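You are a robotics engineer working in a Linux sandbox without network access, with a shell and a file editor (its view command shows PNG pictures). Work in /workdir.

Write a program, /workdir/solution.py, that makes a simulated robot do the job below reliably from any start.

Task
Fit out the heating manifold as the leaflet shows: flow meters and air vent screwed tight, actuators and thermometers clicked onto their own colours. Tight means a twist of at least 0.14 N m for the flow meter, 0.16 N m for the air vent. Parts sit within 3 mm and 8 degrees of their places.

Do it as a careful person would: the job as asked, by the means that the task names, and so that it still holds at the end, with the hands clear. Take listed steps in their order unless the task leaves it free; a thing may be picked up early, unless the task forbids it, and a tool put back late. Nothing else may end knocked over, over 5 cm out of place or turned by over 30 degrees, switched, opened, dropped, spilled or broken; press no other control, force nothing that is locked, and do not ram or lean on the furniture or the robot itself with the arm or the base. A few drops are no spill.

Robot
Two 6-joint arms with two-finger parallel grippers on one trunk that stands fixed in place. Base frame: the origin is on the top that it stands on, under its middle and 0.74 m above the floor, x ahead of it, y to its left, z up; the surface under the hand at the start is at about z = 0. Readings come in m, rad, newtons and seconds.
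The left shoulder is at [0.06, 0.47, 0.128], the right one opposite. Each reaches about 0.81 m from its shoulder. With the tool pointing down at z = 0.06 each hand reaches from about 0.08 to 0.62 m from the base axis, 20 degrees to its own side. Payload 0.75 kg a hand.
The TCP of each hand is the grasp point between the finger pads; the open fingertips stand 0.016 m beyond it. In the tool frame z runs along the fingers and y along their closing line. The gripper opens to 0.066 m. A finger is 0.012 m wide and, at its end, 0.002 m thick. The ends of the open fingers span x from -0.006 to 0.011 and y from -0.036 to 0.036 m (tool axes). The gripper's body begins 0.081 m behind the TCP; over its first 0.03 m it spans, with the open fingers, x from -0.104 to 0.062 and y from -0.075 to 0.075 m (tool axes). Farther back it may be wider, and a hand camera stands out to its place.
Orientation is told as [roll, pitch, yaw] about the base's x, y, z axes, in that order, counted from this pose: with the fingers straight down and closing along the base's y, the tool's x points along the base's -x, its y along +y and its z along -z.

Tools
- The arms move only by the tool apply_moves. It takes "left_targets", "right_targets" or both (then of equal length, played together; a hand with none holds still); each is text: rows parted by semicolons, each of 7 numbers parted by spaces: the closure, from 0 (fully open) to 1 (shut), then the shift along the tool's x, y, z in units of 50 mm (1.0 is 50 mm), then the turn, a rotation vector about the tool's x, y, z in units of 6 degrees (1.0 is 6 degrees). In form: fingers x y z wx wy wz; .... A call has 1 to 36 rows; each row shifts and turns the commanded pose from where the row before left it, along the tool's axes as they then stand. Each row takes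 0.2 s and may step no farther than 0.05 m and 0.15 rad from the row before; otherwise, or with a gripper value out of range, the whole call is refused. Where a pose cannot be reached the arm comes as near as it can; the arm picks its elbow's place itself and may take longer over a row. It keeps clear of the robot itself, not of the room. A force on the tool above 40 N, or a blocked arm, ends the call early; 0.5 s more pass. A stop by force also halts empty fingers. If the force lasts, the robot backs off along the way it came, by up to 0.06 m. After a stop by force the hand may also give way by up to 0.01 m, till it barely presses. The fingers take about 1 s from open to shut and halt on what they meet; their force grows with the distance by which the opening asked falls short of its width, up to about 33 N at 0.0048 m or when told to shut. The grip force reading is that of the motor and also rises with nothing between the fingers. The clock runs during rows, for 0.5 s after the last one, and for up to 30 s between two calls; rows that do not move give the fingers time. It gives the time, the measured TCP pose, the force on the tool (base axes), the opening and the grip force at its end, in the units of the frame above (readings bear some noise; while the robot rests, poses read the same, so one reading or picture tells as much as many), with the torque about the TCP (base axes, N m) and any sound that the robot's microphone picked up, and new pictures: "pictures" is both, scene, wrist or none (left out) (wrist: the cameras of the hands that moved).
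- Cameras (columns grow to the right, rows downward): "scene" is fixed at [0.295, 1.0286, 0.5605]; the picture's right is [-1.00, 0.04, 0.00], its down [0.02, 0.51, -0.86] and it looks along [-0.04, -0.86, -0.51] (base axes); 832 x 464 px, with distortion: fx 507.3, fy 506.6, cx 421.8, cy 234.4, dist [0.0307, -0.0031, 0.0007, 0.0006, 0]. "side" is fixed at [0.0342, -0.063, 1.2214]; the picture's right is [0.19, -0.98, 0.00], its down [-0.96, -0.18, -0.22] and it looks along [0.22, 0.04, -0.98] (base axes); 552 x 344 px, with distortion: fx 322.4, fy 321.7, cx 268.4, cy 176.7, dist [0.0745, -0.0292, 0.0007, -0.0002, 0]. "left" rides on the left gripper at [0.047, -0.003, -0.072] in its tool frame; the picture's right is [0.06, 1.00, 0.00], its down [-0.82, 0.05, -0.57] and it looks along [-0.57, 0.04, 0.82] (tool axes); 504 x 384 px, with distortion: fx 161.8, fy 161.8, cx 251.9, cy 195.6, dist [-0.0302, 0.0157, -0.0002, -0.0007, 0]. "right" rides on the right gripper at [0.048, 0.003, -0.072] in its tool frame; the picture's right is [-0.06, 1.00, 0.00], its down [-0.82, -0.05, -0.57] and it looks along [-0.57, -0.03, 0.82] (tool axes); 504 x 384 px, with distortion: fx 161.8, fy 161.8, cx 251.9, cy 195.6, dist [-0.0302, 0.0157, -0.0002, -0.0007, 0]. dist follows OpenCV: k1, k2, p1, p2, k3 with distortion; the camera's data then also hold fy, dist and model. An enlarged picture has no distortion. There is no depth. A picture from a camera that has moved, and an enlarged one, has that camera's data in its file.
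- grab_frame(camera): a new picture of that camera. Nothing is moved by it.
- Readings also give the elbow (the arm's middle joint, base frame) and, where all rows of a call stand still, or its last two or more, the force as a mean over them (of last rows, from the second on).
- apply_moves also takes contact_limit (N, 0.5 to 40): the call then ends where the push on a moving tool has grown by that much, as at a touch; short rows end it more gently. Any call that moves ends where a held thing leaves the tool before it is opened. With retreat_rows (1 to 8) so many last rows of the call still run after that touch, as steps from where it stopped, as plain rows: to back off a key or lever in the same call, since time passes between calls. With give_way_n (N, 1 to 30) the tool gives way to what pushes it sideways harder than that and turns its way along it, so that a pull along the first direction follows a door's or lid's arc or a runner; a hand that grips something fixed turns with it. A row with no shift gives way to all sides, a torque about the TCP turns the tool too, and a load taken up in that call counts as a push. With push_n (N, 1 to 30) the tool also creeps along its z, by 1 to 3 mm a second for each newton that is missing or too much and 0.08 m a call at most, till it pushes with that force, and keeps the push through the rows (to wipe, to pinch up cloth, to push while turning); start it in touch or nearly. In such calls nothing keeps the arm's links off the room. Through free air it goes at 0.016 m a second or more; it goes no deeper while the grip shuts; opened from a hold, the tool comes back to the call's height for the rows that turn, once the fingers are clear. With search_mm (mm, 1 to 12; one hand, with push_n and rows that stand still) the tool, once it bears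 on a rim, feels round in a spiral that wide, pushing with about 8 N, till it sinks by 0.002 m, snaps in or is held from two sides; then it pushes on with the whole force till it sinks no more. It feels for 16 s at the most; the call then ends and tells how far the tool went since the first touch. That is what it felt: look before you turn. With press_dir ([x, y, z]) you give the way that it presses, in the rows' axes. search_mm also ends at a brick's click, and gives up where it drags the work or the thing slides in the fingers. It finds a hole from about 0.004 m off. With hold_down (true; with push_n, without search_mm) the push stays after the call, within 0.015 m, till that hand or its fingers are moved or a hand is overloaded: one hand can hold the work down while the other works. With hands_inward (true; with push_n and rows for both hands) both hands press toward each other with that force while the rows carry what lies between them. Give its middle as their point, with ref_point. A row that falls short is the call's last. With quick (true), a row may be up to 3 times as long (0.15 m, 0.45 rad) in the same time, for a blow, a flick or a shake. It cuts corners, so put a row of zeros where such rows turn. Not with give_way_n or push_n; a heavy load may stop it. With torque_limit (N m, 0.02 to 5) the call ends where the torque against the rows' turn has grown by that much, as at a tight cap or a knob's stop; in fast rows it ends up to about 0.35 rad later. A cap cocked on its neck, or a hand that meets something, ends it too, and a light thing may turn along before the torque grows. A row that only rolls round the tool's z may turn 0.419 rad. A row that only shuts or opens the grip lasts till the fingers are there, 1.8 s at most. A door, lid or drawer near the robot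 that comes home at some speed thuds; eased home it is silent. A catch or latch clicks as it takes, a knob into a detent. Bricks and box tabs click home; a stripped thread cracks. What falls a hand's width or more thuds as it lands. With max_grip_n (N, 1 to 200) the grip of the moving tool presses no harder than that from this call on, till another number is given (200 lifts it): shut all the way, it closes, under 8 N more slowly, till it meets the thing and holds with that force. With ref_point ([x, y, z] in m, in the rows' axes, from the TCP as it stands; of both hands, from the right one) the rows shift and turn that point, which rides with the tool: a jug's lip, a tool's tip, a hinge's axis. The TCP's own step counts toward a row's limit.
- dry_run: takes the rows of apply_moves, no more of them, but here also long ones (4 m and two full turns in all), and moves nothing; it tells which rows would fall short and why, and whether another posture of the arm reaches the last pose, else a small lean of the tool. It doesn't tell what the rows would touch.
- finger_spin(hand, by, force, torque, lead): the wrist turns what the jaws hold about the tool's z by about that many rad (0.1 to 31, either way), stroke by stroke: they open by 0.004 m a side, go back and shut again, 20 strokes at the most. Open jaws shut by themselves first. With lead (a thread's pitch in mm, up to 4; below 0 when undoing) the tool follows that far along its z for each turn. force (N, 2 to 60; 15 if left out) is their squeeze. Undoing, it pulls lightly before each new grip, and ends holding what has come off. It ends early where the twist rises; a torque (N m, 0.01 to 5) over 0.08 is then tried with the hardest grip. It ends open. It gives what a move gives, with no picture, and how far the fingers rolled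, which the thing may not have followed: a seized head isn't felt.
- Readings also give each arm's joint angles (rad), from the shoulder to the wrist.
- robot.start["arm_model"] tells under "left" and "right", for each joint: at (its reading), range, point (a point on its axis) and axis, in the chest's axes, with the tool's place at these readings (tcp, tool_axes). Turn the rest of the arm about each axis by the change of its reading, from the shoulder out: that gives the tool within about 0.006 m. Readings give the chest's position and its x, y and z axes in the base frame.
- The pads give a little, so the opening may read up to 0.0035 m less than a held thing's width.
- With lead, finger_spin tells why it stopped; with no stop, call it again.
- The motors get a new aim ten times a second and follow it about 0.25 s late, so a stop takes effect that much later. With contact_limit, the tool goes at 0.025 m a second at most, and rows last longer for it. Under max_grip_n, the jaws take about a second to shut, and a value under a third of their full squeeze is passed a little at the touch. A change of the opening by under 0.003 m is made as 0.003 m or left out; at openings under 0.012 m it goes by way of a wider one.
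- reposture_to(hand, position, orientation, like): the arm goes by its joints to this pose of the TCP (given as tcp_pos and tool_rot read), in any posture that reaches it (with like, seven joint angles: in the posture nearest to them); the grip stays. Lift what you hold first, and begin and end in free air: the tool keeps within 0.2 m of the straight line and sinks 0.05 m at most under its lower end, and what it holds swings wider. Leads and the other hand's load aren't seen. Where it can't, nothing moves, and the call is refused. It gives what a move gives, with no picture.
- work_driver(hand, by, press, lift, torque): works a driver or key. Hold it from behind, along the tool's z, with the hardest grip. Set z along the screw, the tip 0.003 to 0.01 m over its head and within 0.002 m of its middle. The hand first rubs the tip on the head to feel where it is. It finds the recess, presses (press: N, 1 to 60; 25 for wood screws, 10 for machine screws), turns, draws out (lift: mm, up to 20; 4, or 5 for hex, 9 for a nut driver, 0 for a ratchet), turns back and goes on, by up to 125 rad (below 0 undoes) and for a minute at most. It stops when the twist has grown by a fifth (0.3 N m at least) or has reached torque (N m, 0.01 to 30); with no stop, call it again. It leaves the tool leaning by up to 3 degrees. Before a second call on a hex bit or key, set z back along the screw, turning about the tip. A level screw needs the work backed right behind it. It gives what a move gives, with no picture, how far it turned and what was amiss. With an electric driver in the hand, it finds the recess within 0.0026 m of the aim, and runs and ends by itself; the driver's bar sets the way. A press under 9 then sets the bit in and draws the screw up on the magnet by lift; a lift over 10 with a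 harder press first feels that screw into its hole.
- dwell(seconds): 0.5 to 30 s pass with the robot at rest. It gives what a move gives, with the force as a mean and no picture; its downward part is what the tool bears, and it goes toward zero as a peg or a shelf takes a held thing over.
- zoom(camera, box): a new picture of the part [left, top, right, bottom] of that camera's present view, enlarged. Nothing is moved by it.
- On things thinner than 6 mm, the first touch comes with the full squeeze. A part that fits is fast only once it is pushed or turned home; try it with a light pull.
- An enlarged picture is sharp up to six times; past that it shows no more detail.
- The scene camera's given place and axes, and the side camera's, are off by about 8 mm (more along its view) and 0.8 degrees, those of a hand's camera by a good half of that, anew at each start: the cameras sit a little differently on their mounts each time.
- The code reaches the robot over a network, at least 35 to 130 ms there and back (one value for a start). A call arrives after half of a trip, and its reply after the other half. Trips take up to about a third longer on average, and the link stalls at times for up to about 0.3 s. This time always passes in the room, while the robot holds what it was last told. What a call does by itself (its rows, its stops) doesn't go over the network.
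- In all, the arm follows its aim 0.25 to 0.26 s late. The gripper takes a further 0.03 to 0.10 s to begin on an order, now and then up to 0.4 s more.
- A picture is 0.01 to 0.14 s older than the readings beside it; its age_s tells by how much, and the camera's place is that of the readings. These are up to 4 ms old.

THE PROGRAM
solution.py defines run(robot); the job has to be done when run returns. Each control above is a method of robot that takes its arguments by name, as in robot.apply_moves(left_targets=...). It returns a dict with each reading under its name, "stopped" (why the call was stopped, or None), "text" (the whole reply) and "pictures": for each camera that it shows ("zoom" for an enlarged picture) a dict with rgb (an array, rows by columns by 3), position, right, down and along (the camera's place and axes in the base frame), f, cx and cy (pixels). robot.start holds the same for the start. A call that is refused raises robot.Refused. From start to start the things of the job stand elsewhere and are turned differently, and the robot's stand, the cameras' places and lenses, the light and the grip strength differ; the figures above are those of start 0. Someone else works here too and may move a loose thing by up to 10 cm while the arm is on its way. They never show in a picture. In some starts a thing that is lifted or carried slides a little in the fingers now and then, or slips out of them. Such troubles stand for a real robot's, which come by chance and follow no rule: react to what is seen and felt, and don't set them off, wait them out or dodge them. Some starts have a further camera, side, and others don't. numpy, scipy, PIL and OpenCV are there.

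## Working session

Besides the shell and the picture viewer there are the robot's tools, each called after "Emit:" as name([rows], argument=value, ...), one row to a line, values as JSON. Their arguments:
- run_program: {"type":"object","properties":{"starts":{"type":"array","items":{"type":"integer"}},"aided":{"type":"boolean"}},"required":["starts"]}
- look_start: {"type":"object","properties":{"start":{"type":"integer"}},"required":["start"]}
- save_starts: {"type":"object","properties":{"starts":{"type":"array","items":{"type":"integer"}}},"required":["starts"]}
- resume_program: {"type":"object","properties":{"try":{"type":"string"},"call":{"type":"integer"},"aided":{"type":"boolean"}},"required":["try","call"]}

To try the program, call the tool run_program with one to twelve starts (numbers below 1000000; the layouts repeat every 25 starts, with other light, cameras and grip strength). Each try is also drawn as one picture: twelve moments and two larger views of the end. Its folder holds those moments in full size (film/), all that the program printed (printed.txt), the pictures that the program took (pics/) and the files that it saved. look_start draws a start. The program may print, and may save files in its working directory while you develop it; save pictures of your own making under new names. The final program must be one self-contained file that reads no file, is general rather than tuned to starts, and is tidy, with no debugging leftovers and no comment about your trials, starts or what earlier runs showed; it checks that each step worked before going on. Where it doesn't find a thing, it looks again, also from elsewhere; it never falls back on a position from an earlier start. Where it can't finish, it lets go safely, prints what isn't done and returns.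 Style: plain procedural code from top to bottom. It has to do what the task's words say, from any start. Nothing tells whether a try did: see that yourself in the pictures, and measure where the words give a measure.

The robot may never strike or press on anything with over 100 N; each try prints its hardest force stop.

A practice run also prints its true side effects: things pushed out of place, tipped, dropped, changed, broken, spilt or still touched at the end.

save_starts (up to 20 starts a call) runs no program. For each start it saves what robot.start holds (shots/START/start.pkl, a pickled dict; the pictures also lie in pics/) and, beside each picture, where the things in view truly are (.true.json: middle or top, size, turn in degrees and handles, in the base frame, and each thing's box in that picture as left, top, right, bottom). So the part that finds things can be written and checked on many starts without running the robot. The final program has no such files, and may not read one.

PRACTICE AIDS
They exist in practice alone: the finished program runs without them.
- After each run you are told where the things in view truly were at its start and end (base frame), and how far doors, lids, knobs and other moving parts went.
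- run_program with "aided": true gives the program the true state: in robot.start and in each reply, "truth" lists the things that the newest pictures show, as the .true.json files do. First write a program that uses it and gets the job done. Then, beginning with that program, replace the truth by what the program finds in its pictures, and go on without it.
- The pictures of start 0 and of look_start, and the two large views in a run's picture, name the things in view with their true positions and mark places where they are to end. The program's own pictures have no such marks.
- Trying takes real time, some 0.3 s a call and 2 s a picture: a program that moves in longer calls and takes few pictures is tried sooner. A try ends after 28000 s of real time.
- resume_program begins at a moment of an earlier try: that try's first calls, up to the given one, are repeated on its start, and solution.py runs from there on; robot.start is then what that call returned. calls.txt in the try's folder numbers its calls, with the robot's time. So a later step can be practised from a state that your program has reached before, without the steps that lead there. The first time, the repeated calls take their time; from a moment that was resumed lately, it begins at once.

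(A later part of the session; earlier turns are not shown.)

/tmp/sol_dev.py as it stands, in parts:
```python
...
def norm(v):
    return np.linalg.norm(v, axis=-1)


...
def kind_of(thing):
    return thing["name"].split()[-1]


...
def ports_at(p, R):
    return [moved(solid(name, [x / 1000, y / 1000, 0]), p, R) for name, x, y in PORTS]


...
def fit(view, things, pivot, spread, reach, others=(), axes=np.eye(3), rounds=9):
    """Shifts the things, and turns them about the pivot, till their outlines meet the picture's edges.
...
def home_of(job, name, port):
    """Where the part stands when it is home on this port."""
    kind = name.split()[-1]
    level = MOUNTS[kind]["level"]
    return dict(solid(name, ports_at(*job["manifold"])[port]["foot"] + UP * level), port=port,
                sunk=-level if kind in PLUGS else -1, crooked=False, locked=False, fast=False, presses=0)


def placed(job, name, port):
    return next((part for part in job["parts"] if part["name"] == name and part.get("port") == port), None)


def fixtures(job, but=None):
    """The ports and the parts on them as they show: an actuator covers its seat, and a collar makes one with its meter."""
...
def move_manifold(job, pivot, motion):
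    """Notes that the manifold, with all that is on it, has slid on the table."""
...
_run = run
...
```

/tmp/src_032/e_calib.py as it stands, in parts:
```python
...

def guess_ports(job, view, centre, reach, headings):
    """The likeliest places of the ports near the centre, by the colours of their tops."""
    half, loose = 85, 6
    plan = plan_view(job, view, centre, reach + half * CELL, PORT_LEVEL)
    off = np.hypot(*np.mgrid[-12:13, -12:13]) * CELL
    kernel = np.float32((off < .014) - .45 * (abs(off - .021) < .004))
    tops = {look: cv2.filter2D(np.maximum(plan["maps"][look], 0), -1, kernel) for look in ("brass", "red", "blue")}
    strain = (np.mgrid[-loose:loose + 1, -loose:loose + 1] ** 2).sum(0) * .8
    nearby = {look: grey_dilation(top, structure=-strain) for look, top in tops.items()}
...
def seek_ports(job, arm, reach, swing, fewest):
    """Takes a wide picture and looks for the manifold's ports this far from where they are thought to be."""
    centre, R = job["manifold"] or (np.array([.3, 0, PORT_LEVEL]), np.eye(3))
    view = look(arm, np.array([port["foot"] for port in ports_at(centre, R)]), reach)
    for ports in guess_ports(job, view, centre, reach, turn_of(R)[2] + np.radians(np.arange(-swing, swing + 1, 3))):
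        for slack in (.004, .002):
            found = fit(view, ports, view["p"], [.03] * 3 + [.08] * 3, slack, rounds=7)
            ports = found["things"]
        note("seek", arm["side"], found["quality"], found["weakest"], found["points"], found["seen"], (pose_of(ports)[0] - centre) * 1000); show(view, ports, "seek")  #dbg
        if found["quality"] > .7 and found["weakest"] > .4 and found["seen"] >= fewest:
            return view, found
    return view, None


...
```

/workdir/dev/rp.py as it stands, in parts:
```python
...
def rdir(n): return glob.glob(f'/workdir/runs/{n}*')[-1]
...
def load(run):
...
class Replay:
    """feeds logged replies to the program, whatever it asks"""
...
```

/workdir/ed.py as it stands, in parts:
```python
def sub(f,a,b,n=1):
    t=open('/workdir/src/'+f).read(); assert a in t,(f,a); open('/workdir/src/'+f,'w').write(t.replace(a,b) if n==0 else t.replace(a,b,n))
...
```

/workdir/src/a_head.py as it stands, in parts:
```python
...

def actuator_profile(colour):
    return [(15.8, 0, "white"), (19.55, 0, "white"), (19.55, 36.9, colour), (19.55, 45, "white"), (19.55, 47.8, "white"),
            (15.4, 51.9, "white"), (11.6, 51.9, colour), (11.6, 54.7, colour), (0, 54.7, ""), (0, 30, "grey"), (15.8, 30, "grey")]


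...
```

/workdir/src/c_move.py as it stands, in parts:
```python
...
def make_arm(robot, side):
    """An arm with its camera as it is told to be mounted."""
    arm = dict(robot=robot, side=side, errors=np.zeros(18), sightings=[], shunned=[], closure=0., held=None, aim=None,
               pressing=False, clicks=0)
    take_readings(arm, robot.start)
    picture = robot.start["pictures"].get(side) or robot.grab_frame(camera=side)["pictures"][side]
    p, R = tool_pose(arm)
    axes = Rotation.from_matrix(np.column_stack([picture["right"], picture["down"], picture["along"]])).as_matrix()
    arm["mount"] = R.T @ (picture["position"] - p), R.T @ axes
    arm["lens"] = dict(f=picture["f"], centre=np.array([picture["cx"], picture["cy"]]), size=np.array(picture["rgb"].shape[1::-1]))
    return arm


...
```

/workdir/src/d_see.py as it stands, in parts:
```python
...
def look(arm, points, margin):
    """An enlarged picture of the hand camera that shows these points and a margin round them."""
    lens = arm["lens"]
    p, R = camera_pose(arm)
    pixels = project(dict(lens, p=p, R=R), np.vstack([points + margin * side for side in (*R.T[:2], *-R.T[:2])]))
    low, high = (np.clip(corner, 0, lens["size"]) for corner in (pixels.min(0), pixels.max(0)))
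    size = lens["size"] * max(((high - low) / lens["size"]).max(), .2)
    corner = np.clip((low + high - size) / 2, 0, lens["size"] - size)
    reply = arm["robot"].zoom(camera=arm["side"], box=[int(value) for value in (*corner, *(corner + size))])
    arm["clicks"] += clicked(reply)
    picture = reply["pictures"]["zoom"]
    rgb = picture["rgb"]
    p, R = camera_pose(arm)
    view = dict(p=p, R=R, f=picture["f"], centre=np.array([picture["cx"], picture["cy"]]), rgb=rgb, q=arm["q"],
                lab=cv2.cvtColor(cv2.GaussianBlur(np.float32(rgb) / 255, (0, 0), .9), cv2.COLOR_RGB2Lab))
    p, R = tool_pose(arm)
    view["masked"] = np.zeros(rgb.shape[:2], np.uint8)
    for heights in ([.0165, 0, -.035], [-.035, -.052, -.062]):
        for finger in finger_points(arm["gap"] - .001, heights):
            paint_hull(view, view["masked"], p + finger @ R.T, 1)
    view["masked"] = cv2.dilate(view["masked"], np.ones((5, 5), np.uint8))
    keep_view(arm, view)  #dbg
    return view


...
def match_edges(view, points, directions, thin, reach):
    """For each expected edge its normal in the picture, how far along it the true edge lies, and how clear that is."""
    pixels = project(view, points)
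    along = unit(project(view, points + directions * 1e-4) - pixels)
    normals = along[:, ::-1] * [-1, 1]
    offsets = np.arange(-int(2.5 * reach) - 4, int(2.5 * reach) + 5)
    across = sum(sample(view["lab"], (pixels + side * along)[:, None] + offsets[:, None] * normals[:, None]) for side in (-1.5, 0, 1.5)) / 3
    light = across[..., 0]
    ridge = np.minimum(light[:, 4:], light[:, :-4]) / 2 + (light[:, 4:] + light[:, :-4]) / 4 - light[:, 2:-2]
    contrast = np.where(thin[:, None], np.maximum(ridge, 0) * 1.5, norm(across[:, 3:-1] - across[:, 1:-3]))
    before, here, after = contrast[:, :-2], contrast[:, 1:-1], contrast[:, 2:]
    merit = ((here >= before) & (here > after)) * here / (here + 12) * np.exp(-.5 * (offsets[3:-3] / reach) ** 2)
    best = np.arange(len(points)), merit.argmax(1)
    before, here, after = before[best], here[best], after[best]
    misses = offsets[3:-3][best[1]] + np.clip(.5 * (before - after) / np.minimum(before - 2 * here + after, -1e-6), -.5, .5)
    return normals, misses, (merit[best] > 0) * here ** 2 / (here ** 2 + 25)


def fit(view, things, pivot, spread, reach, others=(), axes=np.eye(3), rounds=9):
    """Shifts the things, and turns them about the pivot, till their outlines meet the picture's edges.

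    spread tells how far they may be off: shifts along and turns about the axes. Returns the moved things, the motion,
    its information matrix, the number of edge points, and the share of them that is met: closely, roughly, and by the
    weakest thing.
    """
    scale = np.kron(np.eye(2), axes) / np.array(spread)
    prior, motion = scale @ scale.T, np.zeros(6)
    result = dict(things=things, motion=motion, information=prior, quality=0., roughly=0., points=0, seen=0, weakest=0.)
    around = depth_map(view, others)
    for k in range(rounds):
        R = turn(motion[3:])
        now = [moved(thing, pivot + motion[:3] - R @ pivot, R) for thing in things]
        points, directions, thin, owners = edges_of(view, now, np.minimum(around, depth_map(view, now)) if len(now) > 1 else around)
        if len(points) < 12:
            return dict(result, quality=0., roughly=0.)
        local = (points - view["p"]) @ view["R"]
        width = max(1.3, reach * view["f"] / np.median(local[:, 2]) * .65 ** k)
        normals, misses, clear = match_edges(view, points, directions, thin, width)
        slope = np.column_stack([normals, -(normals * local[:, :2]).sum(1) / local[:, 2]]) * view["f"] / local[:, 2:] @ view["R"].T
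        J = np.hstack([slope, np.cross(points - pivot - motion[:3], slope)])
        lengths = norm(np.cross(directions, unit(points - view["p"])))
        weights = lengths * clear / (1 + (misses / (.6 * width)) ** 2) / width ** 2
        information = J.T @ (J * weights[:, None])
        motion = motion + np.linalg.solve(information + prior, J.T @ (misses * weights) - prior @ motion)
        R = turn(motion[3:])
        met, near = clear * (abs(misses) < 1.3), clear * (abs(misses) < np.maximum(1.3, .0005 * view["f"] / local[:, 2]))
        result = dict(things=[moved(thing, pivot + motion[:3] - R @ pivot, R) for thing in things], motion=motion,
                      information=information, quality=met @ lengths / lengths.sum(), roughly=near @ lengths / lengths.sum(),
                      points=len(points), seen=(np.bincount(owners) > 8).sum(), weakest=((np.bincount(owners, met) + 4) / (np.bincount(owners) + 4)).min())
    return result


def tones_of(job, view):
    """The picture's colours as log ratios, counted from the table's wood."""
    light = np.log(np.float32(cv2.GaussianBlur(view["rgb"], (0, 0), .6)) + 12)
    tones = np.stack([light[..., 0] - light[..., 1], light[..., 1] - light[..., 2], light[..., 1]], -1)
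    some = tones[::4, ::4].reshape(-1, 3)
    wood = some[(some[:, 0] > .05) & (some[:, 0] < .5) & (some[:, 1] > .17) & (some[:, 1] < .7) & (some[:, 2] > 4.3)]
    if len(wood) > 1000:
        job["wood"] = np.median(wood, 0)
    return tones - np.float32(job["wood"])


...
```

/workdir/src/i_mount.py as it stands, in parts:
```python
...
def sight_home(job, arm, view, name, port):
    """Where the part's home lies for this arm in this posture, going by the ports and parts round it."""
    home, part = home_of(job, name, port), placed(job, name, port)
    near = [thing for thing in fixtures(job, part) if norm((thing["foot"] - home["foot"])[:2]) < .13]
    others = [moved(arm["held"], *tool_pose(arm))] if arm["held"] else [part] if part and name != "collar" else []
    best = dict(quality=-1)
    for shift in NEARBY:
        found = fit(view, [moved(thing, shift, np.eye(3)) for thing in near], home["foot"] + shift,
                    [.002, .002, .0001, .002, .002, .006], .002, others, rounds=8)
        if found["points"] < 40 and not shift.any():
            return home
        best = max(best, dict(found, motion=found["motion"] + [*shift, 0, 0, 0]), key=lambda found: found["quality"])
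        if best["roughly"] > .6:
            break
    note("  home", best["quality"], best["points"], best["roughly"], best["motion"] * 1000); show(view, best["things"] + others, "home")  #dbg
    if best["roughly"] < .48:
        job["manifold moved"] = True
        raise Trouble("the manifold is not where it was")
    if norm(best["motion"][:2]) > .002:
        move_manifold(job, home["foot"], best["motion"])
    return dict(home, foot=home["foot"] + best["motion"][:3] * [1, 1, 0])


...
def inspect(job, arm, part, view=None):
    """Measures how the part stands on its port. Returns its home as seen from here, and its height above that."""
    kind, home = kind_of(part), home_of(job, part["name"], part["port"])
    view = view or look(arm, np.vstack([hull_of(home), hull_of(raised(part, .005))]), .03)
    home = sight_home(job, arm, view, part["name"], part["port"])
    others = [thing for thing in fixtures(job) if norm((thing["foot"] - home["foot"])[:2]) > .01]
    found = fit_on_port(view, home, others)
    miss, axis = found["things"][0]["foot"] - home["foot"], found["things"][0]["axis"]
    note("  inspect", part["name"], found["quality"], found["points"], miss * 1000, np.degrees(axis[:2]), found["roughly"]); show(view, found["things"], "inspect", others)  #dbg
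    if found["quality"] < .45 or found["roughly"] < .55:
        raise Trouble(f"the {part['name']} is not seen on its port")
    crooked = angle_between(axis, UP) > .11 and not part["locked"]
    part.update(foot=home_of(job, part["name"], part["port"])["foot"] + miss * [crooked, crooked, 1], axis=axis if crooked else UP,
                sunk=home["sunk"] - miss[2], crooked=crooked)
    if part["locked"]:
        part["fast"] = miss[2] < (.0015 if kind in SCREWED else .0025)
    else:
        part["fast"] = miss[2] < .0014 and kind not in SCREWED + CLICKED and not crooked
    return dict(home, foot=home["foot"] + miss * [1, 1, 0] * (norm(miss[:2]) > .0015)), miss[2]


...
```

View /tmp/a.png

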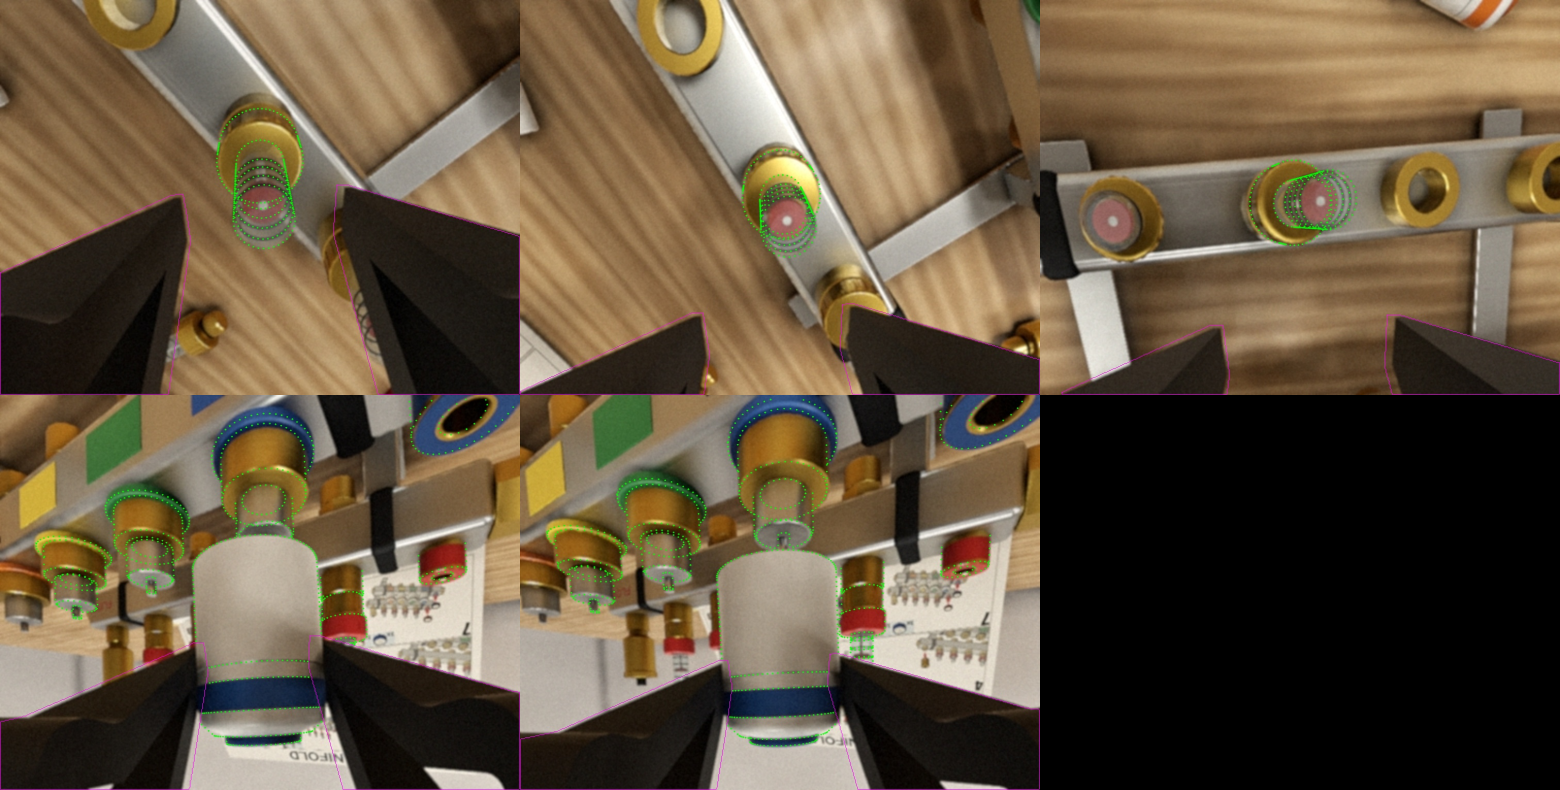

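```bash
cd /workdir && cat > /tmp/s.py <<'EOF'
import glob,re,numpy as np,pickle,cv2
def stream(path):
    f=open(path,'rb')
    while True:
        try: yield pickle.load(f)
        except EOFError: return
rows=[]
for d in sorted(glob.glob('/workdir/runs/034*')+glob.glob('/workdir/runs/038*')+glob.glob('/workdir/runs/040*')):
    side={v['n']:v['side'] for v in stream(d+'/views.pkl')}
    S={'left':{}, 'right':{}}
    for l in open(d+'/out.txt'):
        m=re.match(r'\[(\d+)\]\s+(seek|home|inspect|held) (.*)',l)
        if not m or int(m[1]) not in side: continue
        s=side[int(m[1])]; nums=re.findall(r'-?\d+\.?\d*',m[3]); k=m[2]
        v={'seek':0,'home':2,'inspect':-1,'held':1}[k]
        if k=='inspect': k='insp '+m[3].split()[1] if 'meter' in m[3].split()[1] and 'thermo' not in m[3] else 'insp'
        S[s].setdefault(k,[]).append(float(nums[v]))
    for s in S:
        g=lambda k: np.array(S[s].get(k,[np.nan]))
        sk=g('seek'); sk=sk[sk>.6]
        rows.append((np.median(sk),d.split('/')[-1]+s[0],sk.min(),np.median(g('home')),g('home').min(),np.median(g('insp meter')),g('insp meter').min(),np.median(g('insp')),g('insp').min(),np.median(g('held')),g('held').min()))
rows.sort()
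print('seek med, run, seek min | home med min | meter med min | other med min | held med min')
for r in rows[:16]+rows[30:34]+rows[-5:]: print(f'{r[0]:.2f}',r[1],' '.join(f'{x:.2f}' for x in r[2:]))
print(len(rows))
EOF
python3 /tmp/s.py
```

```text
seek med, run, seek min | home med min | meter med min | other med min | held med min
0.75 040_start40l 0.65 0.66 0.56 0.60 0.57 0.76 0.65 0.75 0.63
0.79 040_start41r 0.70 0.66 0.46 0.57 0.45 0.70 0.63 0.75 0.61
0.80 038_start22r 0.74 0.69 0.51 0.60 0.58 0.70 0.63 0.77 0.62
0.80 040_start40r 0.61 0.68 0.57 0.66 0.61 0.73 0.69 0.82 0.71
0.80 038_start14l 0.71 0.76 0.61 0.72 0.69 0.80 0.78 0.87 0.68
0.80 038_start24r 0.75 0.70 0.58 0.69 0.66 0.71 0.63 0.80 0.66
0.81 040_start39l 0.77 0.71 0.57 0.65 0.62 0.77 0.73 0.78 0.64
0.81 038_start22l 0.61 0.73 0.59 0.69 0.64 0.81 0.71 0.81 0.73
0.81 040_start43r 0.72 0.67 0.55 0.62 0.57 0.70 0.64 0.75 0.67
0.81 034_start33r 0.75 0.71 0.56 0.63 0.59 0.73 0.64 0.80 0.63
0.81 038_start21r 0.61 nan nan nan nan nan nan nan nan
0.82 034_start36l 0.71 0.73 0.64 0.72 0.67 0.77 0.72 0.81 0.72
0.82 038_start16r 0.73 0.72 0.58 0.64 0.61 0.75 0.67 0.79 0.68
0.82 040_start42r 0.68 0.74 0.54 0.69 0.65 0.72 0.64 0.80 0.65
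0.82 040_start41l 0.65 0.73 0.69 nan nan 0.84 0.81 0.92 0.74
0.82 040_start49l 0.62 0.76 0.65 0.74 0.69 0.83 0.71 0.90 0.70
0.83 034_start33l 0.69 0.74 0.52 nan nan 0.82 0.80 0.93 0.74
0.83 038_start13l 0.73 0.76 0.70 nan nan 0.88 0.79 0.85 0.73
0.84 034_start27l 0.64 0.77 0.68 0.71 0.68 0.80 0.72 0.84 0.75
0.84 034_start34r 0.77 0.72 0.61 0.72 0.71 0.77 0.71 0.81 0.75
0.86 038_start19r 0.84 0.73 0.40 0.73 0.69 0.77 0.68 0.82 0.70
0.87 034_start34l 0.81 0.78 0.71 0.78 0.74 0.87 0.85 0.85 0.73
0.87 040_start48l 0.83 0.79 0.66 0.69 0.68 0.81 0.74 0.87 0.74
0.87 038_start16l 0.67 0.77 0.60 nan nan 0.82 0.81 0.80 0.71
0.88 034_start31l 0.62 0.80 0.71 0.74 0.73 0.90 0.82 0.83 0.73
66
```

```bash
cd /workdir && sed -n 1,200p dev/spy.py | grep -n -A12 "def keep_view\|def show\|def save_job\|def load_job" | cut -c1-200 | head -60
```

```text
10:def show(view, things, tag, others=()):
11-    img = cv2.resize(view['rgb'][..., ::-1], None, fx=2, fy=2, interpolation=cv2.INTER_CUBIC)
12-    for c in cv2.findContours(view['masked'], cv2.RETR_LIST, cv2.CHAIN_APPROX_SIMPLE)[0]: cv2.polylines(img, [c * 2], True, (255, 0, 255), 1)
13-    for u in project(view, edges_of(view, things, depth_map(view, list(things) + list(others)))[0]): cv2.circle(img, tuple(np.round(((u + .5) * 2 - .5) * 8).astype(int)), 8, (0, 255, 0), -1, cv2.LI
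14-    _os.makedirs(_D['dir'] + '/dbg', exist_ok=True); cv2.imwrite(f"{_D['dir']}/dbg/{_D['n']:04d}_{_D['shown'] % 100:02d}{tag.replace(' ', '_')}.jpg", img); _D['shown'] += 1
15:def keep_view(arm, view):
16-    view['n'] = _D['n']
17-    with open(_D['dir'] + '/views.pkl', 'ab') as f: _pk.dump(dict({k: v for k, v in view.items() if k not in ('rgb', 'lab', 'masked')}, side=arm['side'], gap=arm['gap'], errors=arm['errors'], held=
18:def save_job(job, name):
19-    j = dict(job, arms=[{k: v for k, v in a.items() if k not in ('robot', 'reply')} for a in job['arms']]); j.pop('robot', None)
20-    _pk.dump(j, open(f"{_D['dir']}/job_{name}.pkl", 'wb')); note('saved', name)
21:def load_job(robot, path):
22-    job = _pk.load(open(path, 'rb'))
23-    for a in job['arms']:
24-        a['robot'] = robot; a.setdefault('pressing', False); take_readings(a, robot.start)
25-    return job
26-class Spy:
27-    def __init__(s, robot):
28-        s.r = robot; s.start = robot.start; s.Refused = robot.Refused; s.f = open('calls.pkl', 'wb'); _pk.dump(('start', {}, robot.start), s.f); s.f.flush()
29-    def __getattr__(s, name):
30-        def call(**k):
31-            r = getattr(s.r, name)(**k); _D['n'] += 1; _D['truth'] = r.get('truth', _D.get('truth'))
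32-            d = dict(r, pictures={c: dict(p, rgb=cv2.imencode('.png', p['rgb'], [16, 1])[1]) for c, p in r.get('pictures', {}).items()})
33-            _pk.dump((name, k, d), s.f); s.f.flush()
```

```bash
cd /workdir && cat > /tmp/t.py <<'EOF'
import re
_me=match_edges; LAST={}
def match_edges(view,points,directions,thin,reach):
    n,m,c=_me(view,points,directions,thin,reach); LAST.update(m=m,c=c,thin=thin); return n,m,c
def firstjob(r):
    fs=sorted(glob.glob(rdir(r)+'/job_*.pkl'),key=lambda f:int(re.findall(r'job_(\d+)',f)[0])); return pickle.load(open(fs[0],'rb'))
for r in ['040_start40','040_start41','038_start22','040_start39','040_start43','034_start31','040_start48','038_start16']:
    calls,views,view=load(r); job=firstjob(r); err={a['side']:a['errors'] for a in job['arms']}
    ns=sorted({int(re.match(r'\[(\d+)',l)[1]) for l in open(rdir(r)+'/out.txt') if ' seek ' in l})
    out={'left':[],'right':[]}
    for n in ns:
        arm,v=view(n,err); f=fit(v,ports_at(*job['manifold']),v['p'],[.03]*3+[.08]*3,.002,rounds=7)
        if f['quality']<.55: continue
        c=LAST['c']; here=5*np.sqrt(c/np.maximum(1-c,1e-6)); g=np.float32(cv2.cvtColor(v['rgb'],cv2.COLOR_RGB2GRAY))
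        noise=np.median(abs(cv2.filter2D(g,-1,np.float32([[1,-2,1],[-2,4,-2],[1,-2,1]]))))/6/.6745
        out[arm['side']].append([f['quality'],np.median(here),c.mean(),(abs(LAST['m'])<1.3).mean(),np.median(v['lab'][...,0]),noise,v['f']])
    for s in out: print(r,s[0],len(out[s]),np.round(np.median(out[s],0),2))
EOF
./rx /tmp/t.py
```

```text
040_start40 l 11 [  0.75  15.71   0.87   0.87  45.68   0.49 247.2 ]
040_start40 r 9 [  0.82  17.23   0.89   0.9   46.04   0.99 274.2 ]
040_start41 l 10 [  0.85  21.04   0.93   0.91  56.24   1.24 236.85]
040_start41 r 9 [  0.79  16.98   0.9    0.87  53.96   0.99 265.7 ]
038_start22 l 12 [  0.81  18.72   0.91   0.9   58.3    0.49 233.  ]
038_start22 r 9 [  0.8   17.78   0.89   0.89  53.99   0.99 271.5 ]
040_start39 l 9 [  0.8   16.95   0.9    0.89  48.69   0.49 285.  ]
040_start39 r 9 [  0.86  23.77   0.93   0.92  54.35   1.48 261.1 ]
040_start43 l 9 [  0.86  22.93   0.93   0.92  61.27   0.74 245.1 ]
040_start43 r 10 [  0.81  19.48   0.9    0.89  58.49   0.49 270.25]
034_start31 l 10 [  0.87  23.52   0.93   0.93  57.01   1.24 256.1 ]
034_start31 r 10 [  0.86  21.01   0.92   0.93  52.89   1.24 247.8 ]
040_start48 l 10 [  0.86  22.57   0.93   0.93  58.45   0.99 281.1 ]
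040_start48 r 9 [  0.86  23.27   0.93   0.92  57.11   0.74 265.3 ]
038_start16 l 12 [  0.87  22.23   0.93   0.94  58.41   0.74 240.35]
038_start16 r 9 [  0.82  20.47   0.91   0.89  55.59   0.74 258.5 ]
```

```bash
cd /workdir && nproc && cat > /tmp/t.py <<'EOF'
import copy
r=sys.argv[1]; G={'left':22/float(sys.argv[2]),'right':22/float(sys.argv[3])}
OUT=[]; CAP={}
def show(*a,**k): pass
def save_job(*a): pass
def note(*a):
    if a and a[0]=='  home': CAP['home']=a[3]
_sh,_fp=sight_home,fit_on_port
_src=open('/workdir/src/d_see.py').read(); i=_src.index('def fit('); j=_src.index('def tones_of')
exec(_src[i:j].replace('abs(misses) < 1.3','abs(misses) < 1.3*view.get("tol",1)').replace('np.maximum(1.3, .0005','np.maximum(1.3*view.get("tol",1), .0005'))
def variants(view,side):
    g=G[side]; return [view,dict(view,lab=view['lab']*g),dict(view,lab=view['lab']*g,tol=g**.5)]
def jcopy(job): return dict(job,parts=[dict(p) for p in job['parts']])
CNT=[0]
def sight_home(job,arm,view,name,port):
    CAP['side']=arm['side']; CAP['job']=job; CAP['port']=port
    def one(j,v):
        CAP['home']=np.nan
        try: _sh(j,arm,v,name,port)
        except Trouble: pass
        return CAP['home']
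    OUT.append(('home',arm['side'],[one(jcopy(job),v) for v in variants(view,arm['side'])]))
    CNT[0]+=1
    if CNT[0]%5==0:
        res=[]
        for v in variants(view,arm['side']):
            j=jcopy(job); a=CNT[0]; move_manifold(j,np.zeros(3),np.array([.016*np.cos(a),.016*np.sin(a),0,0,0,0])); res.append(one(j,v))
        OUT.append(('home NEG',arm['side'],res))
    return _sh(job,arm,view,name,port)
def fit_on_port(view,home,others):
    OUT.append(('insp '+kind_of(home),CAP['side'],[_fp(v,home,others)['roughly'] for v in variants(view,CAP['side'])]))
    job=CAP['job']; k=CAP['port']+1
    if k in (1,2,3,5,6,7) and not placed(job,home['name'],k) and not (kind_of(home)=='actuator' and any(p.get('port')==k and kind_of(p)=='actuator' for p in job['parts'])):
        h=home_of(job,home['name'],k); h['foot']=h['foot']+home['foot']-home_of(job,home['name'],k-1)['foot']
        oth=[t for t in fixtures(job) if norm((t['foot']-h['foot'])[:2])>.01]
        fs=[_fp(v,h,oth) for v in variants(view,CAP['side'])]
        if fs[0]['points']>60: OUT.append(('insp NEG '+kind_of(home),CAP['side'],[f['roughly'] for f in fs]))
    return _fp(view,home,others)
try: _run(Replay(r))
except BaseException as e: print('ended',D['n'],repr(e)[:80])
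pickle.dump(OUT,open(f'/tmp/gain_{r}.pkl','wb'))
EOF
(./rx /tmp/t.py 040_start40 15.7 17.2 & ./rx /tmp/t.py 040_start41 21 17 & ./rx /tmp/t.py 040_start48 22.5 23.3 & ./rx /tmp/t.py 040_start39 17 23.8 & wait) 2>&1 | tail
```

```text
2
Stopped: The truth value of an array with more than one element is ambiguous. Use a.any() or a.all().
ended 43 AssertionError((43, 'zoom', 'apply_moves'))
Stopped: The truth value of an array with more than one element is ambiguous. Use a.any() or a.all().
ended 47 AssertionError((47, 'zoom', 'apply_moves'))
Stopped: The truth value of an array with more than one element is ambiguous. Use a.any() or a.all().
ended 47 AssertionError((47, 'zoom', 'apply_moves'))
Stopped: The truth value of an array with more than one element is ambiguous. Use a.any() or a.all().
ended 51 AssertionError((51, 'zoom', 'apply_moves'))
```

```bash
cd /workdir && sed -i "s/if a and a\[0\]=='  home'/if a and isinstance(a[0],str) and a[0]=='  home'/" /tmp/t.py && export OMP_NUM_THREADS=1 && ( (./rx /tmp/t.py 040_start40 15.7 17.2; ./rx /tmp/t.py 040_start48 22.5 23.3) & ./rx /tmp/t.py 040_start41 21 17 & wait) 2>&1 | tail
```

```text
Still running in the background as job /tmp/bash_jobs.1000/63c2463f9f34 (pid 11232).
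```

```bash
cat /tmp/bash_jobs.1000/63c2463f9f34/stdout; cat > /tmp/s.py <<'EOF'
import pickle,glob,numpy as np
for f in sorted(glob.glob('/tmp/gain_*.pkl')):
    O=pickle.load(open(f,'rb')); print(f,len(O))
    for key in sorted({(o[0],o[1]) for o in O}):
        a=np.array([o[2] for o in O if (o[0],o[1])==key],float); a=a[~np.isnan(a).any(1)]
        if not len(a) or (key[0].split()[-1] in('thermometer','collar','vent') and 'NEG' not in key[0]): continue
        print('  ',key[0],key[1][0],len(a),'med',np.round(np.median(a,0),2),'max' if 'NEG' in key[0] else 'min',np.round(a.max(0) if 'NEG' in key[0] else a.min(0),2))
EOF
python3 /tmp/s.py
```

```text
The manifold is fitted out.
The manifold is fitted out.
The manifold is fitted out.
/tmp/gain_040_start39.pkl 0
/tmp/gain_040_start40.pkl 93
   home l 25 med [0.66 0.73 0.74] min [0.56 0.65 0.65]
   home r 22 med [0.68 0.73 0.73] min [0.57 0.61 0.62]
   home NEG l 5 med [0.18 0.22 0.22] max [0.22 0.27 0.27]
   home NEG r 5 med [0.23 0.25 0.27] max [0.27 0.3  0.31]
   insp NEG actuator r 2 med [0.31 0.31 0.32] max [0.32 0.33 0.36]
   insp NEG meter l 2 med [0.24 0.28 0.3 ] max [0.25 0.3  0.32]
   insp actuator l 1 med [0.73 0.77 0.77] min [0.73 0.77 0.77]
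   insp actuator r 3 med [0.73 0.77 0.78] min [0.7  0.73 0.73]
   insp insert l 2 med [0.68 0.75 0.75] min [0.65 0.72 0.72]
   insp insert r 6 med [0.73 0.79 0.79] min [0.69 0.75 0.75]
   insp meter l 4 med [0.6  0.69 0.7 ] min [0.57 0.65 0.65]
   insp meter r 4 med [0.66 0.71 0.71] min [0.61 0.66 0.66]
/tmp/gain_040_start41.pkl 128
   home l 13 med [0.73 0.74 0.74] min [0.69 0.7  0.7 ]
   home r 51 med [0.66 0.7  0.72] min [0.46 0.49 0.52]
   home NEG l 2 med [0.27 0.28 0.28] max [0.34 0.35 0.35]
   home NEG r 11 med [0.23 0.25 0.27] max [0.33 0.36 0.39]
   insp NEG actuator r 3 med [0.32 0.36 0.36] max [0.41 0.46 0.51]
   insp NEG meter r 7 med [0.43 0.44 0.46] max [0.54 0.56 0.57]
   insp actuator r 4 med [0.71 0.74 0.75] min [0.7  0.73 0.73]
   insp insert r 10 med [0.69 0.74 0.74] min [0.63 0.66 0.7 ]
   insp meter r 15 med [0.57 0.64 0.64] min [0.45 0.51 0.53]
/tmp/gain_040_start48.pkl 80
   home l 16 med [0.79 0.78 0.78] min [0.66 0.66 0.66]
   home r 26 med [0.77 0.76 0.76] min [0.6 0.6 0.6]
   home NEG l 2 med [0.25 0.24 0.24] max [0.29 0.27 0.27]
   home NEG r 6 med [0.26 0.25 0.25] max [0.32 0.31 0.31]
   insp NEG actuator r 3 med [0.39 0.38 0.38] max [0.49 0.47 0.47]
   insp NEG meter l 1 med [0.32 0.32 0.32] max [0.32 0.32 0.32]
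   insp NEG meter r 1 med [0.35 0.33 0.33] max [0.35 0.33 0.33]
   insp actuator r 4 med [0.78 0.77 0.77] min [0.75 0.74 0.74]
   insp insert r 4 med [0.74 0.73 0.73] min [0.72 0.71 0.71]
   insp meter l 2 med [0.69 0.68 0.68] min [0.68 0.67 0.67]
   insp meter r 6 med [0.7  0.68 0.68] min [0.68 0.66 0.66]
```

```bash
cd /workdir && X="saved|out of reach|again|found|rack" ./lg 040_start41 495 660 130 | grep -v -E "settle|push|stroke|grip |twists" | head -50
```

```text
[499] ===== flow meter 1 t 1193.300 
[499] plan flow meter [-9.2 -9.2 -9. -9. ] mount [2. 2.] pick [-1. -1. -1. -1.]
[503] ===== flow meter 1 t 1209.800 no grasp brings it to its place
[508] home 0.723 285 0.727 [0.35 0.43 0.01 -0.36 -0.14 1.99]
[508] inspect flow meter 0.497 286 [-0.26 0.15 3.95] [0.11 -0.26] 0.548
[510] home 0.754 269 0.754 [0.37 0.16 0.02 0.08 -0.11 2.83]
[510] inspect flow meter 0.460 286 [-0.35 -0.03 3.68] [0.21 -0. ] 0.508
[512] home 0.708 290 0.741 [-0.06 0.75 0.03 -1.5 -0.17 6.78]
[512] inspect flow meter 0.724 286 [0.02 -0.05 4.46] [0.4 0.02] 0.731
[512] ===== flow meter 1 t 1231.600 
[514] home 0.747 143 0.765 [-0.04 0.39 -0.01 -0.12 0.02 6.59]
[514] inspect flow meter 0.548 333 [0.18 0.1 4.81] [-0.39 0.1 ] 0.571
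[539] > apply_moves {'torque_limit': 0.14} stopped in row 16 (right hand): the torque grew by the amount asked
[543] home 0.684 218 0.688 [-0. 0.6 0.05 -0.46 -0.13 3.9 ]
[543] inspect flow meter 0.607 267 [0.42 0.13 0.21] [-0.26 0.15] 0.613
[545] ===== flow meter 2 t 1289.800 
[545] plan flow meter [-9. -9. -9. -9.] mount [2. 2.] pick [1.34 1.19 -1. -1. ]
[545] -> 1.436 left [513.23 10.66 10.93] staging 0.025 [21.03 0. 3.12] -112.500 [0.46 -0.88 -0.14] [104.09 70.35 16.18]
[552] gripped 23.300 32.900 [21.29 0.01 1.94] [-0.92 -0. 0.38] [21.03 0. 3.12]
[556] held 0.754 0.781 369 [-0.28 0.44 -0.24] [0.27 0.16 0.64]
[563] ===== flow meter 2 t 1325.200 
[563] plan flow meter [-9. -9. -9. 2.24] mount [2. 2.] pick [-1. -1. 1.79 1.79]
[563] -> 2.237 right [120. 40. 11.37] direct 0.025 [-14.34 0. 23.54] 52.500 [0. 0. 1.] [380.18 -125.95 80.18]
[571] gripped 23.500 33.000 [-14.19 -1.4 24.29] [0.79 -0. -0.61] [-14.34 0. 23.54]
[575] held 0.554 0.615 375 [-0.33 0.59 0.04] [-0.51 -0.24 -0.66]
[575] home 0.643 712 0.655 [0.27 0.53 -0.05 -0.07 1.91 3.38]
[579] above 0.3,0.4,15.1 t0.1 Fz-1
[587] held 0.536 0.614 384 [0.04 0. 0.02] [0. 0.02 0.01]
[587] home 0.647 686 0.656 [0.42 0.43 -0.05 0.03 2.21 2.67]
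[590] above -0.3,-0.1,15.0 t0.1 Fz-2
[597] ===== flow meter 2 t 1389.900 
[599] home 0.737 147 0.761 [-0.08 0.29 -0. -0.08 -0.03 4.67]
[599] inspect flow meter 0.550 337 [0.12 0.09 5.24] [-0.4 0.03] 0.566
[625] > apply_moves {'torque_limit': 0.14} stopped in row 16 (right hand): the torque grew by the amount asked
[629] home 0.646 254 0.652 [-0.01 -0.11 0.1 -1.34 0.13 -1.45]
[629] inspect flow meter 0.625 269 [0.43 -0.07 0.57] [-0.49 0.26] 0.631
[631] ===== flow meter 3 t 1449.400 
[631] plan flow meter [-9. -9.] mount [1.04 2. ] pick [-1. -1.]
[631] drag 2.426 [array([-0.12, 0. , 0. ])]
[640] dragged [-118.42 0.13 -2.39] [-120. 0. 0.] [4.7, -9.6, -3.3]
[643] ===== flow meter 3 t 1477.900 
[648] ===== flow meter 3 t 1484.600 
[648] plan flow meter [0.49 -9. ] mount [1.04 2. ] pick [1.52 -1. ]
[648] -> 1.043 left [263.08 101.69 11.06] staging 0.014 [45.3 0. 36. ] -60.000 [-0.09 -0.99 -0.14] [123.25 194.11 16.18]
[653] gripped 12.800 32.600 [44.68 -0.23 35.79] [-0.86 0. -0.51] [45.3 0. 36. ]
[656] held 0.727 0.787 317 [0.59 -0.14 -0.55] [0.22 1.03 -0.38]
```

```bash
cd /workdir && for a in "38 744 752" "45 694 702" "47 758 766"; do set -- $a; echo "--- $1"; X="saved|out of reach|settle|push|again [^r]|inspect|home" ./lg 040_start$1 $2 $3 170; done
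```

```text
--- 38
[744] ===== red thermometer 9 t 1469.300 
[744] plan red thermometer [-9. -9.] mount [2. 1.87] pick [-1. -1.]
[747] again red thermometer 1.289 [0.84 85. 0.89 0.87 0.82] [3.79 -1.71 4.8 ]
[747] ===== red thermometer 9 t 1477.300 no grasp brings it to its place
[748] ===== red thermometer 9 t 1480.100 
[748] plan red thermometer [1.69 -9. ] mount [2. 1.87] pick [1.23 -1. ]
[748] -> 1.689 left [365.4 301.24 19.33] direct 0.037 [2. 0. 35.] 0.000 [0. 0. 1.] [385.51 38.13 79.31]
[750] again red thermometer 1.412 [0.95 141. 0.85 0.87 0.79] [-0.18 -0.21 1.98]
--- 45
[694] ===== red thermometer 9 t 1357.600 
[694] plan red thermometer [-9. -9.] mount [2. 1.32] pick [-1. -1.]
[697] again red thermometer 1.416 [0.96 77. 0.91 0.92 0.81] [2.08 4.41 4.89]
[697] ===== red thermometer 9 t 1365.900 no grasp brings it to its place
[698] ===== red thermometer 9 t 1368.300 
[698] plan red thermometer [1.83 -9. ] mount [2. 1.32] pick [1.3 -1. ]
[698] -> 1.830 left [295.42 362.54 19.98] direct 0.037 [5.13 0. 34.79] -7.500 [0. 0. 1.] [380.02 140.85 79.39]
[700] again red thermometer 1.401 [0.96 139. 0.82 0.89 0.78] [0.89 0.83 0.85]
--- 47
[758] ===== red thermometer 9 t 1444.100 
[758] plan red thermometer [-9. -9.] mount [2. 1.57] pick [-1. -1.]
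[761] again red thermometer 1.422 [0.96 78. 0.92 0.9 0.68] [2.54 -1.14 5.73]
[761] ===== red thermometer 9 t 1453.200 no grasp brings it to its place
[762] ===== red thermometer 9 t 1455.600 
[762] plan red thermometer [1.8 -9. ] mount [2. 1.57] pick [1.3 -1. ]
[762] -> 1.796 left [293.74 308.4 19.98] direct 0.037 [5.13 0. 34.79] -7.500 [0. 0. 1.] [376.22 138.67 78.85]
[764] again red thermometer 1.392 [0.95 139. 0.82 0.89 0.84] [0.84 0.45 0.58]
```

```bash
cd /workdir && cat > /tmp/e.py <<'EOF'
from ed import *
sub('c_move.py', 'pressing=False, clicks=0)', 'pressing=False, clicks=0, gain=1.)')
sub('d_see.py', '''lab=cv2.cvtColor(cv2.GaussianBlur(np.float32(rgb) / 255, (0, 0), .9), cv2.COLOR_RGB2Lab))''',
 '''lab=cv2.cvtColor(cv2.GaussianBlur(np.float32(rgb) / 255, (0, 0), .9), cv2.COLOR_RGB2Lab) * arm["gain"])''')
sub('d_see.py', 'how far along it the true edge lies, and how clear that is.', 'how far along it the true edge lies, and its contrast.')
sub('d_see.py', '''    return normals, misses, (merit[best] > 0) * here ** 2 / (here ** 2 + 25)''', '''    return normals, misses, (merit[best] > 0) * here''')
sub('d_see.py', '''        normals, misses, clear = match_edges(view, points, directions, thin, width)
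''', '''        normals, misses, contrast = match_edges(view, points, directions, thin, width)
        clear = contrast ** 2 / (contrast ** 2 + 25)
''')
sub('d_see.py', '''                      points=len(points), seen=(np.bincount(owners) > 8).sum(), weakest=((np.bincount(owners, met) + 4) / (np.bincount(owners) + 4)).min())''',
'''                      points=len(points), seen=(np.bincount(owners) > 8).sum(), contrast=np.median(contrast),
                      weakest=((np.bincount(owners, met) + 4) / (np.bincount(owners) + 4)).min())''')
sub('d_see.py', '''    its information matrix, the number of edge points, and the share of them that is met: closely, roughly, and by the
    weakest thing.''', '''    its information matrix, the numbers of edge points and of things seen, the edges' contrast, and the share of the
    points that is met: closely, roughly, and on the weakest thing.''')
sub('e_calib.py', '''    """Takes a wide picture and looks for the manifold's ports this far from where they are thought to be."""''',
'''    """Takes a wide picture and looks for the manifold's ports this far from where they are thought to be.

    The contrast of their edges sets the gain that makes up for a soft or dark camera.
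    """''')
sub('e_calib.py', '''        if found["quality"] > .7 and found["weakest"]''', '''        if found["quality"] > .55:
            arm["gain"] = float(np.clip(arm["gain"] * (PORT_CONTRAST / found["contrast"]) ** .4, 1, 2))
        if found["quality"] > .7 and found["weakest"]''')
sub('e_calib.py', '''def guess_ports(''', '''PORT_CONTRAST = 23


def guess_ports(''')
sub('e_calib.py', 'note("seek", arm["side"], found["quality"],', 'note("seek", arm["side"], found["quality"], arm["gain"],')
sub('i_mount.py', 'if best["roughly"] < .48:', 'if best["roughly"] < .44:')
sub('i_mount.py', 'if found["quality"] < .45 or found["roughly"] < .55:', 'if found["quality"] < .43 or found["roughly"] < .51:')
EOF
PYTHONPATH=. python3 /tmp/e.py && python3 dev/build.py final && awk 'length>124{print FILENAME":"FNR": "$0}' solution.py | cut -c13- 
```

```text
43:             (15.4, 51.9, "white"), (11.6, 51.9, colour), (11.6, 54.7, colour), (0, 54.7, ""), (0, 30, "grey"), (15.8, 30, "grey")]
64:                  (8.95, 17, "brass"), (14.95, 21.05, "brass"), (14.95, 54, "brass"), (16, 54, "brass"), (16, 59.65, "brass"),
69:                      (9.55, 25.3, "steel"), (8.9, 26.05, "steel top"), (1.9, 26.05, "steel"), (1.9, 31.9, "steel"), (0, 31.9, "")],
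75:     "seat": [(7.3, -16, ""), (17, -16, "ring"), (17, -13.3, "ring"), (14, -13.3, "brass"), (14, 0, "brass"), (7.3, 0, "brass")],
83: PORTS = ([("meter port", 55, y) for y in (82.5, 27.5, -27.5, -82.5)] + [("seat", -55, y) for y in (82.5, 27.5, -27.5, -82.5)]
114:     "wood": [(0, 0, 0, .03, .04, .1), (.07, .08, -.27, .04, .05, .15), (.14, .15, -.7, .06, .08, .3), (-.05, -.08, .16, .03, .04, .08)],
259:     return solid(name, [*(spot[:2] - axis[:2] * shape["high"] / 2), (shape["corners"] @ [np.sin(lean), -np.cos(lean)]).max()], axis)
288:     upper = np.arctan2(norm(wrist[..., :2]), wrist[..., 2]) - np.arctan2(FOREARM * np.sin(bend), UPPER_ARM + FOREARM * np.cos(bend))
401:     guards = [drum(shoulder * [1, 1, 0], UP, *size) for shoulder in SHOULDERS.values() for size in ((.102, 0, .07), (.109, .07, .16))]
409:     return any(line.startswith("heard") and ("snap" in line or "click" in line) for line in reply.get("text", "").splitlines())
438:     arm["lens"] = dict(f=picture["f"], centre=np.array([picture["cx"], picture["cy"]]), size=np.array(picture["rgb"].shape[1::-1]))
525:     ways = joints_for(arm, np.append(p[:2], max(p[2], height)) - inward[:, None] * outward, turn(lean[:, None] * np.cross(outward, UP)) @ R)
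532:     samples = np.vstack([np.linspace(a, b, 2 + int((abs(b - a) * [125, 125, 125, 50, 50, 30]).max())) for a, b in zip(way, way[1:])])
540:     """A way to the goal that keeps clear of everything known, and its leeway. Where no plain way does, the best is bent at random."""
642:     half = np.sqrt(np.maximum(shape["radius"] ** 2 + (shape["high"] - centre[2]) ** 2 - norm(centre - points) ** 2 + nearest ** 2, 0))
643:     probes = points[:, None] + (np.maximum(nearest + half, 0)[:, None] * np.linspace(0, 1, 36) ** 1.3)[..., None] * rays[:, None]
660:         rows.append(np.column_stack(np.broadcast_arrays(r * c, r * s, z, outward * c - around * s, outward * s + around * c, upward, thin)))
665:             before, after = (n[0] * (off_axis * np.cos(angles) - r) + n[1] * (eye[2] - z) > 0 for n in (normals[i - 1], normals[i]))
684:     return depth > .03 and (abs(pixel - np.array(view["rgb"].shape[1::-1]) / 2) < np.array(view["rgb"].shape[1::-1]) / 2 + .03 * view["f"] / depth).all()
719:     across = sum(sample(view["lab"], (pixels + side * along)[:, None] + offsets[:, None] * normals[:, None]) for side in (-1.5, 0, 1.5)) / 3
745:         points, directions, thin, owners = edges_of(view, now, np.minimum(around, depth_map(view, now)) if len(now) > 1 else around)
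752:         slope = np.column_stack([normals, -(normals * local[:, :2]).sum(1) / local[:, 2]]) * view["f"] / local[:, 2:] @ view["R"].T
761:                       information=information, quality=met @ lengths / lengths.sum(), roughly=near @ lengths / lengths.sum(),
780:     odds = {look: sum(np.exp(-.5 * (((tones - np.float32(tone[:3])) / np.float32(tone[3:])) ** 2).sum(-1)) for tone in kinds)
804:     return dict(maps=maps, light=shrink(tones[..., 2]) * seen, seen=seen, corner=centre[:2] - count // 2 * CELL, level=level, eye=view["p"])
831:     cost = .25 * effort(arm, q) + 2 * angle_between(eyes - target, UP) + 4 * norm(eyes - target) - 60 * np.minimum(free, .015)
871:             spots.append(np.append(plan["corner"] + np.array([column + j + dj - loose, row + i + di - loose]) * CELL, PORT_LEVEL))
950:     seen = facing & (pixels > 0).all(-1) & (pixels < view["rgb"].shape[1::-1]).all(-1) & (sample(view["masked"], pixels) == 0)
964:             q = np.vstack([viewpoints(job, arm, centre + SHOULDERS[arm["side"]] * [0, .1, 0], distance, .7) for distance in (.17, .23)])
968:             merit = abs(camera_pose(arm, q)[1][:, 1, 0]) - .05 * effort(arm, q) - sum(2 * (norm(q - other) < .5) for other in tried)
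1002:             job["leaflet"] = leaflet_body(np.append(plan["corner"] + np.add([column, row], [60, 140]) * CELL, 0), headings[k], .225)
1015:         options.append((layers[:, row, column].mean(), layers[:, row, column].min(), (column + margin, row + margin), heading))
1033:             body = box([*(plan["corner"] + np.multiply(cell, CELL)), 0], [*np.divide(half, 1000), RACK_HEIGHT], about(2, heading))
1079:     """The parts, each at its best resting pose, whose colours would best explain the plan within slack cells of this one."""
1095:                 score = np.where(covered[::-1, ::-1][half - reach:half + reach + 1, half - reach:half + reach + 1] > .3, score, -np.inf)
1109:     weights = np.maximum((normals * unit(eye - points)).sum(1), 0) * areas * ~hidden(shape, points, eye) * (looks != "steel")
1114:     pixels, looks, weights = np.vstack([pixels, rim])[None], np.append(looks, ["wood"] * len(rim)), np.append(weights, [1e-5] * len(rim))
1115:     weights *= (sample(view["masked"], pixels)[0] == 0) & (pixels[0] > 0).all(1) & (pixels[0] < view["rgb"].shape[1::-1]).all(1)
1116:     suits = sum(np.where(looks == look, values, 0) for look, values in likeness(sample(tones_of(job, view), pixels)[0]).items())
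1117:     return [(suits * weights)[some].sum() / (weights[some].sum() + 1e-5) for some in (looks != "wood", looks == part["name"].split()[0], looks == "wood")]
1129:     matches = {name: colour_match(job, view, dict(part, name=name)) for name in dict.fromkeys(KIT) if name.split()[-1] == kind_of(part)}
1143:             found += [measure_loose(job, view, dict(part, foot=part["foot"] + part["axis"] * [shift, shift, 0]), .002) for shift in (-.006, .006)]
1152:     return clear.all(1) & (unit(view["p"] - points)[:, 2] > .68) & ((points - view["p"]) @ view["R"][:, 2] / view["f"] < .0014)
1162:         if found["trust"] < 1 and (part is aim or well_seen(view, middle(part)[None])[0]) and 0 <= min(row, column) <= max(row, column) < len(plan["seen"]):
1166:         if found["trust"] > .65 and (part is aim or found["detail"] > .8 * part["detail"] or well_seen(view, middle(part)[None])[0]):
1171:     lure = np.maximum(np.max([cells for look, cells in plan["maps"].items() if look not in ("black", "glass", "wood")], 0), 0)
1175:     spots = np.dstack([*np.meshgrid(*(plan["corner"][:, None] + np.arange(len(lure)) * CELL)), np.full(lure.shape, SEARCH_LEVEL)])
1177:         taken = cv2.dilate(np.uint8(depth_map(dict(view, masked=0 * view["masked"]), job["parts"]) < 9), np.ones((9, 9), np.uint8))
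1183:         names = [name for name in dict.fromkeys(KIT) if sum(part["name"] == name and "port" in part for part in job["parts"]) < KIT.count(name)]
1185:         if found["trust"] > .65 and all(found["trust"] > rival["trust"] or norm(middle(rival) - middle(found)) > .022 for rival in borne_out):
1186:             for rival in [part for part in job["parts"] if "port" not in part and norm(middle(part) - middle(found)) < .022]:
1217:                 target = spots[(np.minimum(crowd, 70) * np.where(spots[:, 1] * SHOULDERS[job["busy"]][1] > 0, 1, .15)).argmax()]
1271:     """For each grasp the best joint readings to hold the part as it lies, with room above; scores from 0 to 2, or below 0."""
1296:     """As ways_to_hold, for a pick. The more often a part was found hemmed in, the closer the fingers may come to other things."""
1341:     """Plans to lay a part down at this lean for a better grasp, till one is good enough. A place that leads nowhere yet is a last resort."""
1352:                     plans.append((min(worth + .5, max(onward, .1 * worth - 3)) - .7 - doubt(part), giver, part, place, *way))
1375:     """Plans to straddle the back of a lying part with the fingertips and draw it along the table to where it can be gripped.
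1381:     R = about(2, np.arctan2(part["axis"][1], part["axis"][0])) @ about(0, tilt) @ about(1, lean) @ TOOL_DOWN @ about(2, facing)
1383:     bodies = [dict(body, slack=.004 * any(body is rack for rack in job["racks"].values())) for body in obstacles(job, [part])]
1394:                 room[room > .003] = np.minimum(room[room > .003], clearance(arm, level[room > .003], hand_balls(.7 * width), bodies, .012))
1401:         plans.append((score + 20 * worth * (score > 0), dict(seen_from(part, p[k], R[k]), width=.7 * width - SPARE_GAP), q, shift))
1534:             change = .3 * angle_between(found["things"][0]["axis"], expected["axis"]) + 5 * norm(middle(found["things"][0]) - middle(expected))
1670:         odds = np.exp(-(norm(offsets) / .0015) ** 2) * np.prod([1 - .8 * np.exp(-(norm(offsets - miss) / .0012) ** 2) for miss in failed], 0)
1738:     part.update(foot=home_of(job, part["name"], part["port"])["foot"] + miss * [crooked, crooked, 1], axis=axis if crooked else UP,
1824:     push_in(arm, grasp, home, -.003, .003, [(6, 0), (14, 0), (21, 0), (26, 0), (30, 0), (33, 0)][:4 + part["presses"]], 35 + 3 * part["presses"])
1857:         starts += [pose_of(ports) for ports in guess_ports(job, view, centre, .11, turn_of(R)[2] + np.radians(np.arange(-21, 22, 3)))]
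1861:             things = [moved(seen_from(thing, centre, R), centre + motion[:3], turn(motion[3:]) @ R) for thing in fixtures(job)]
1899:     if placed(job, name, port) or (name in missing(job) and norm((job["scene"] - home_of(job, name, port)["foot"])[:2]) < .04):
1922:     return [(f"{ACTUATOR_COLOURS[colours[port - 4]]} actuator" if name == "actuator" else name, port) for name, port in STEPS]
```

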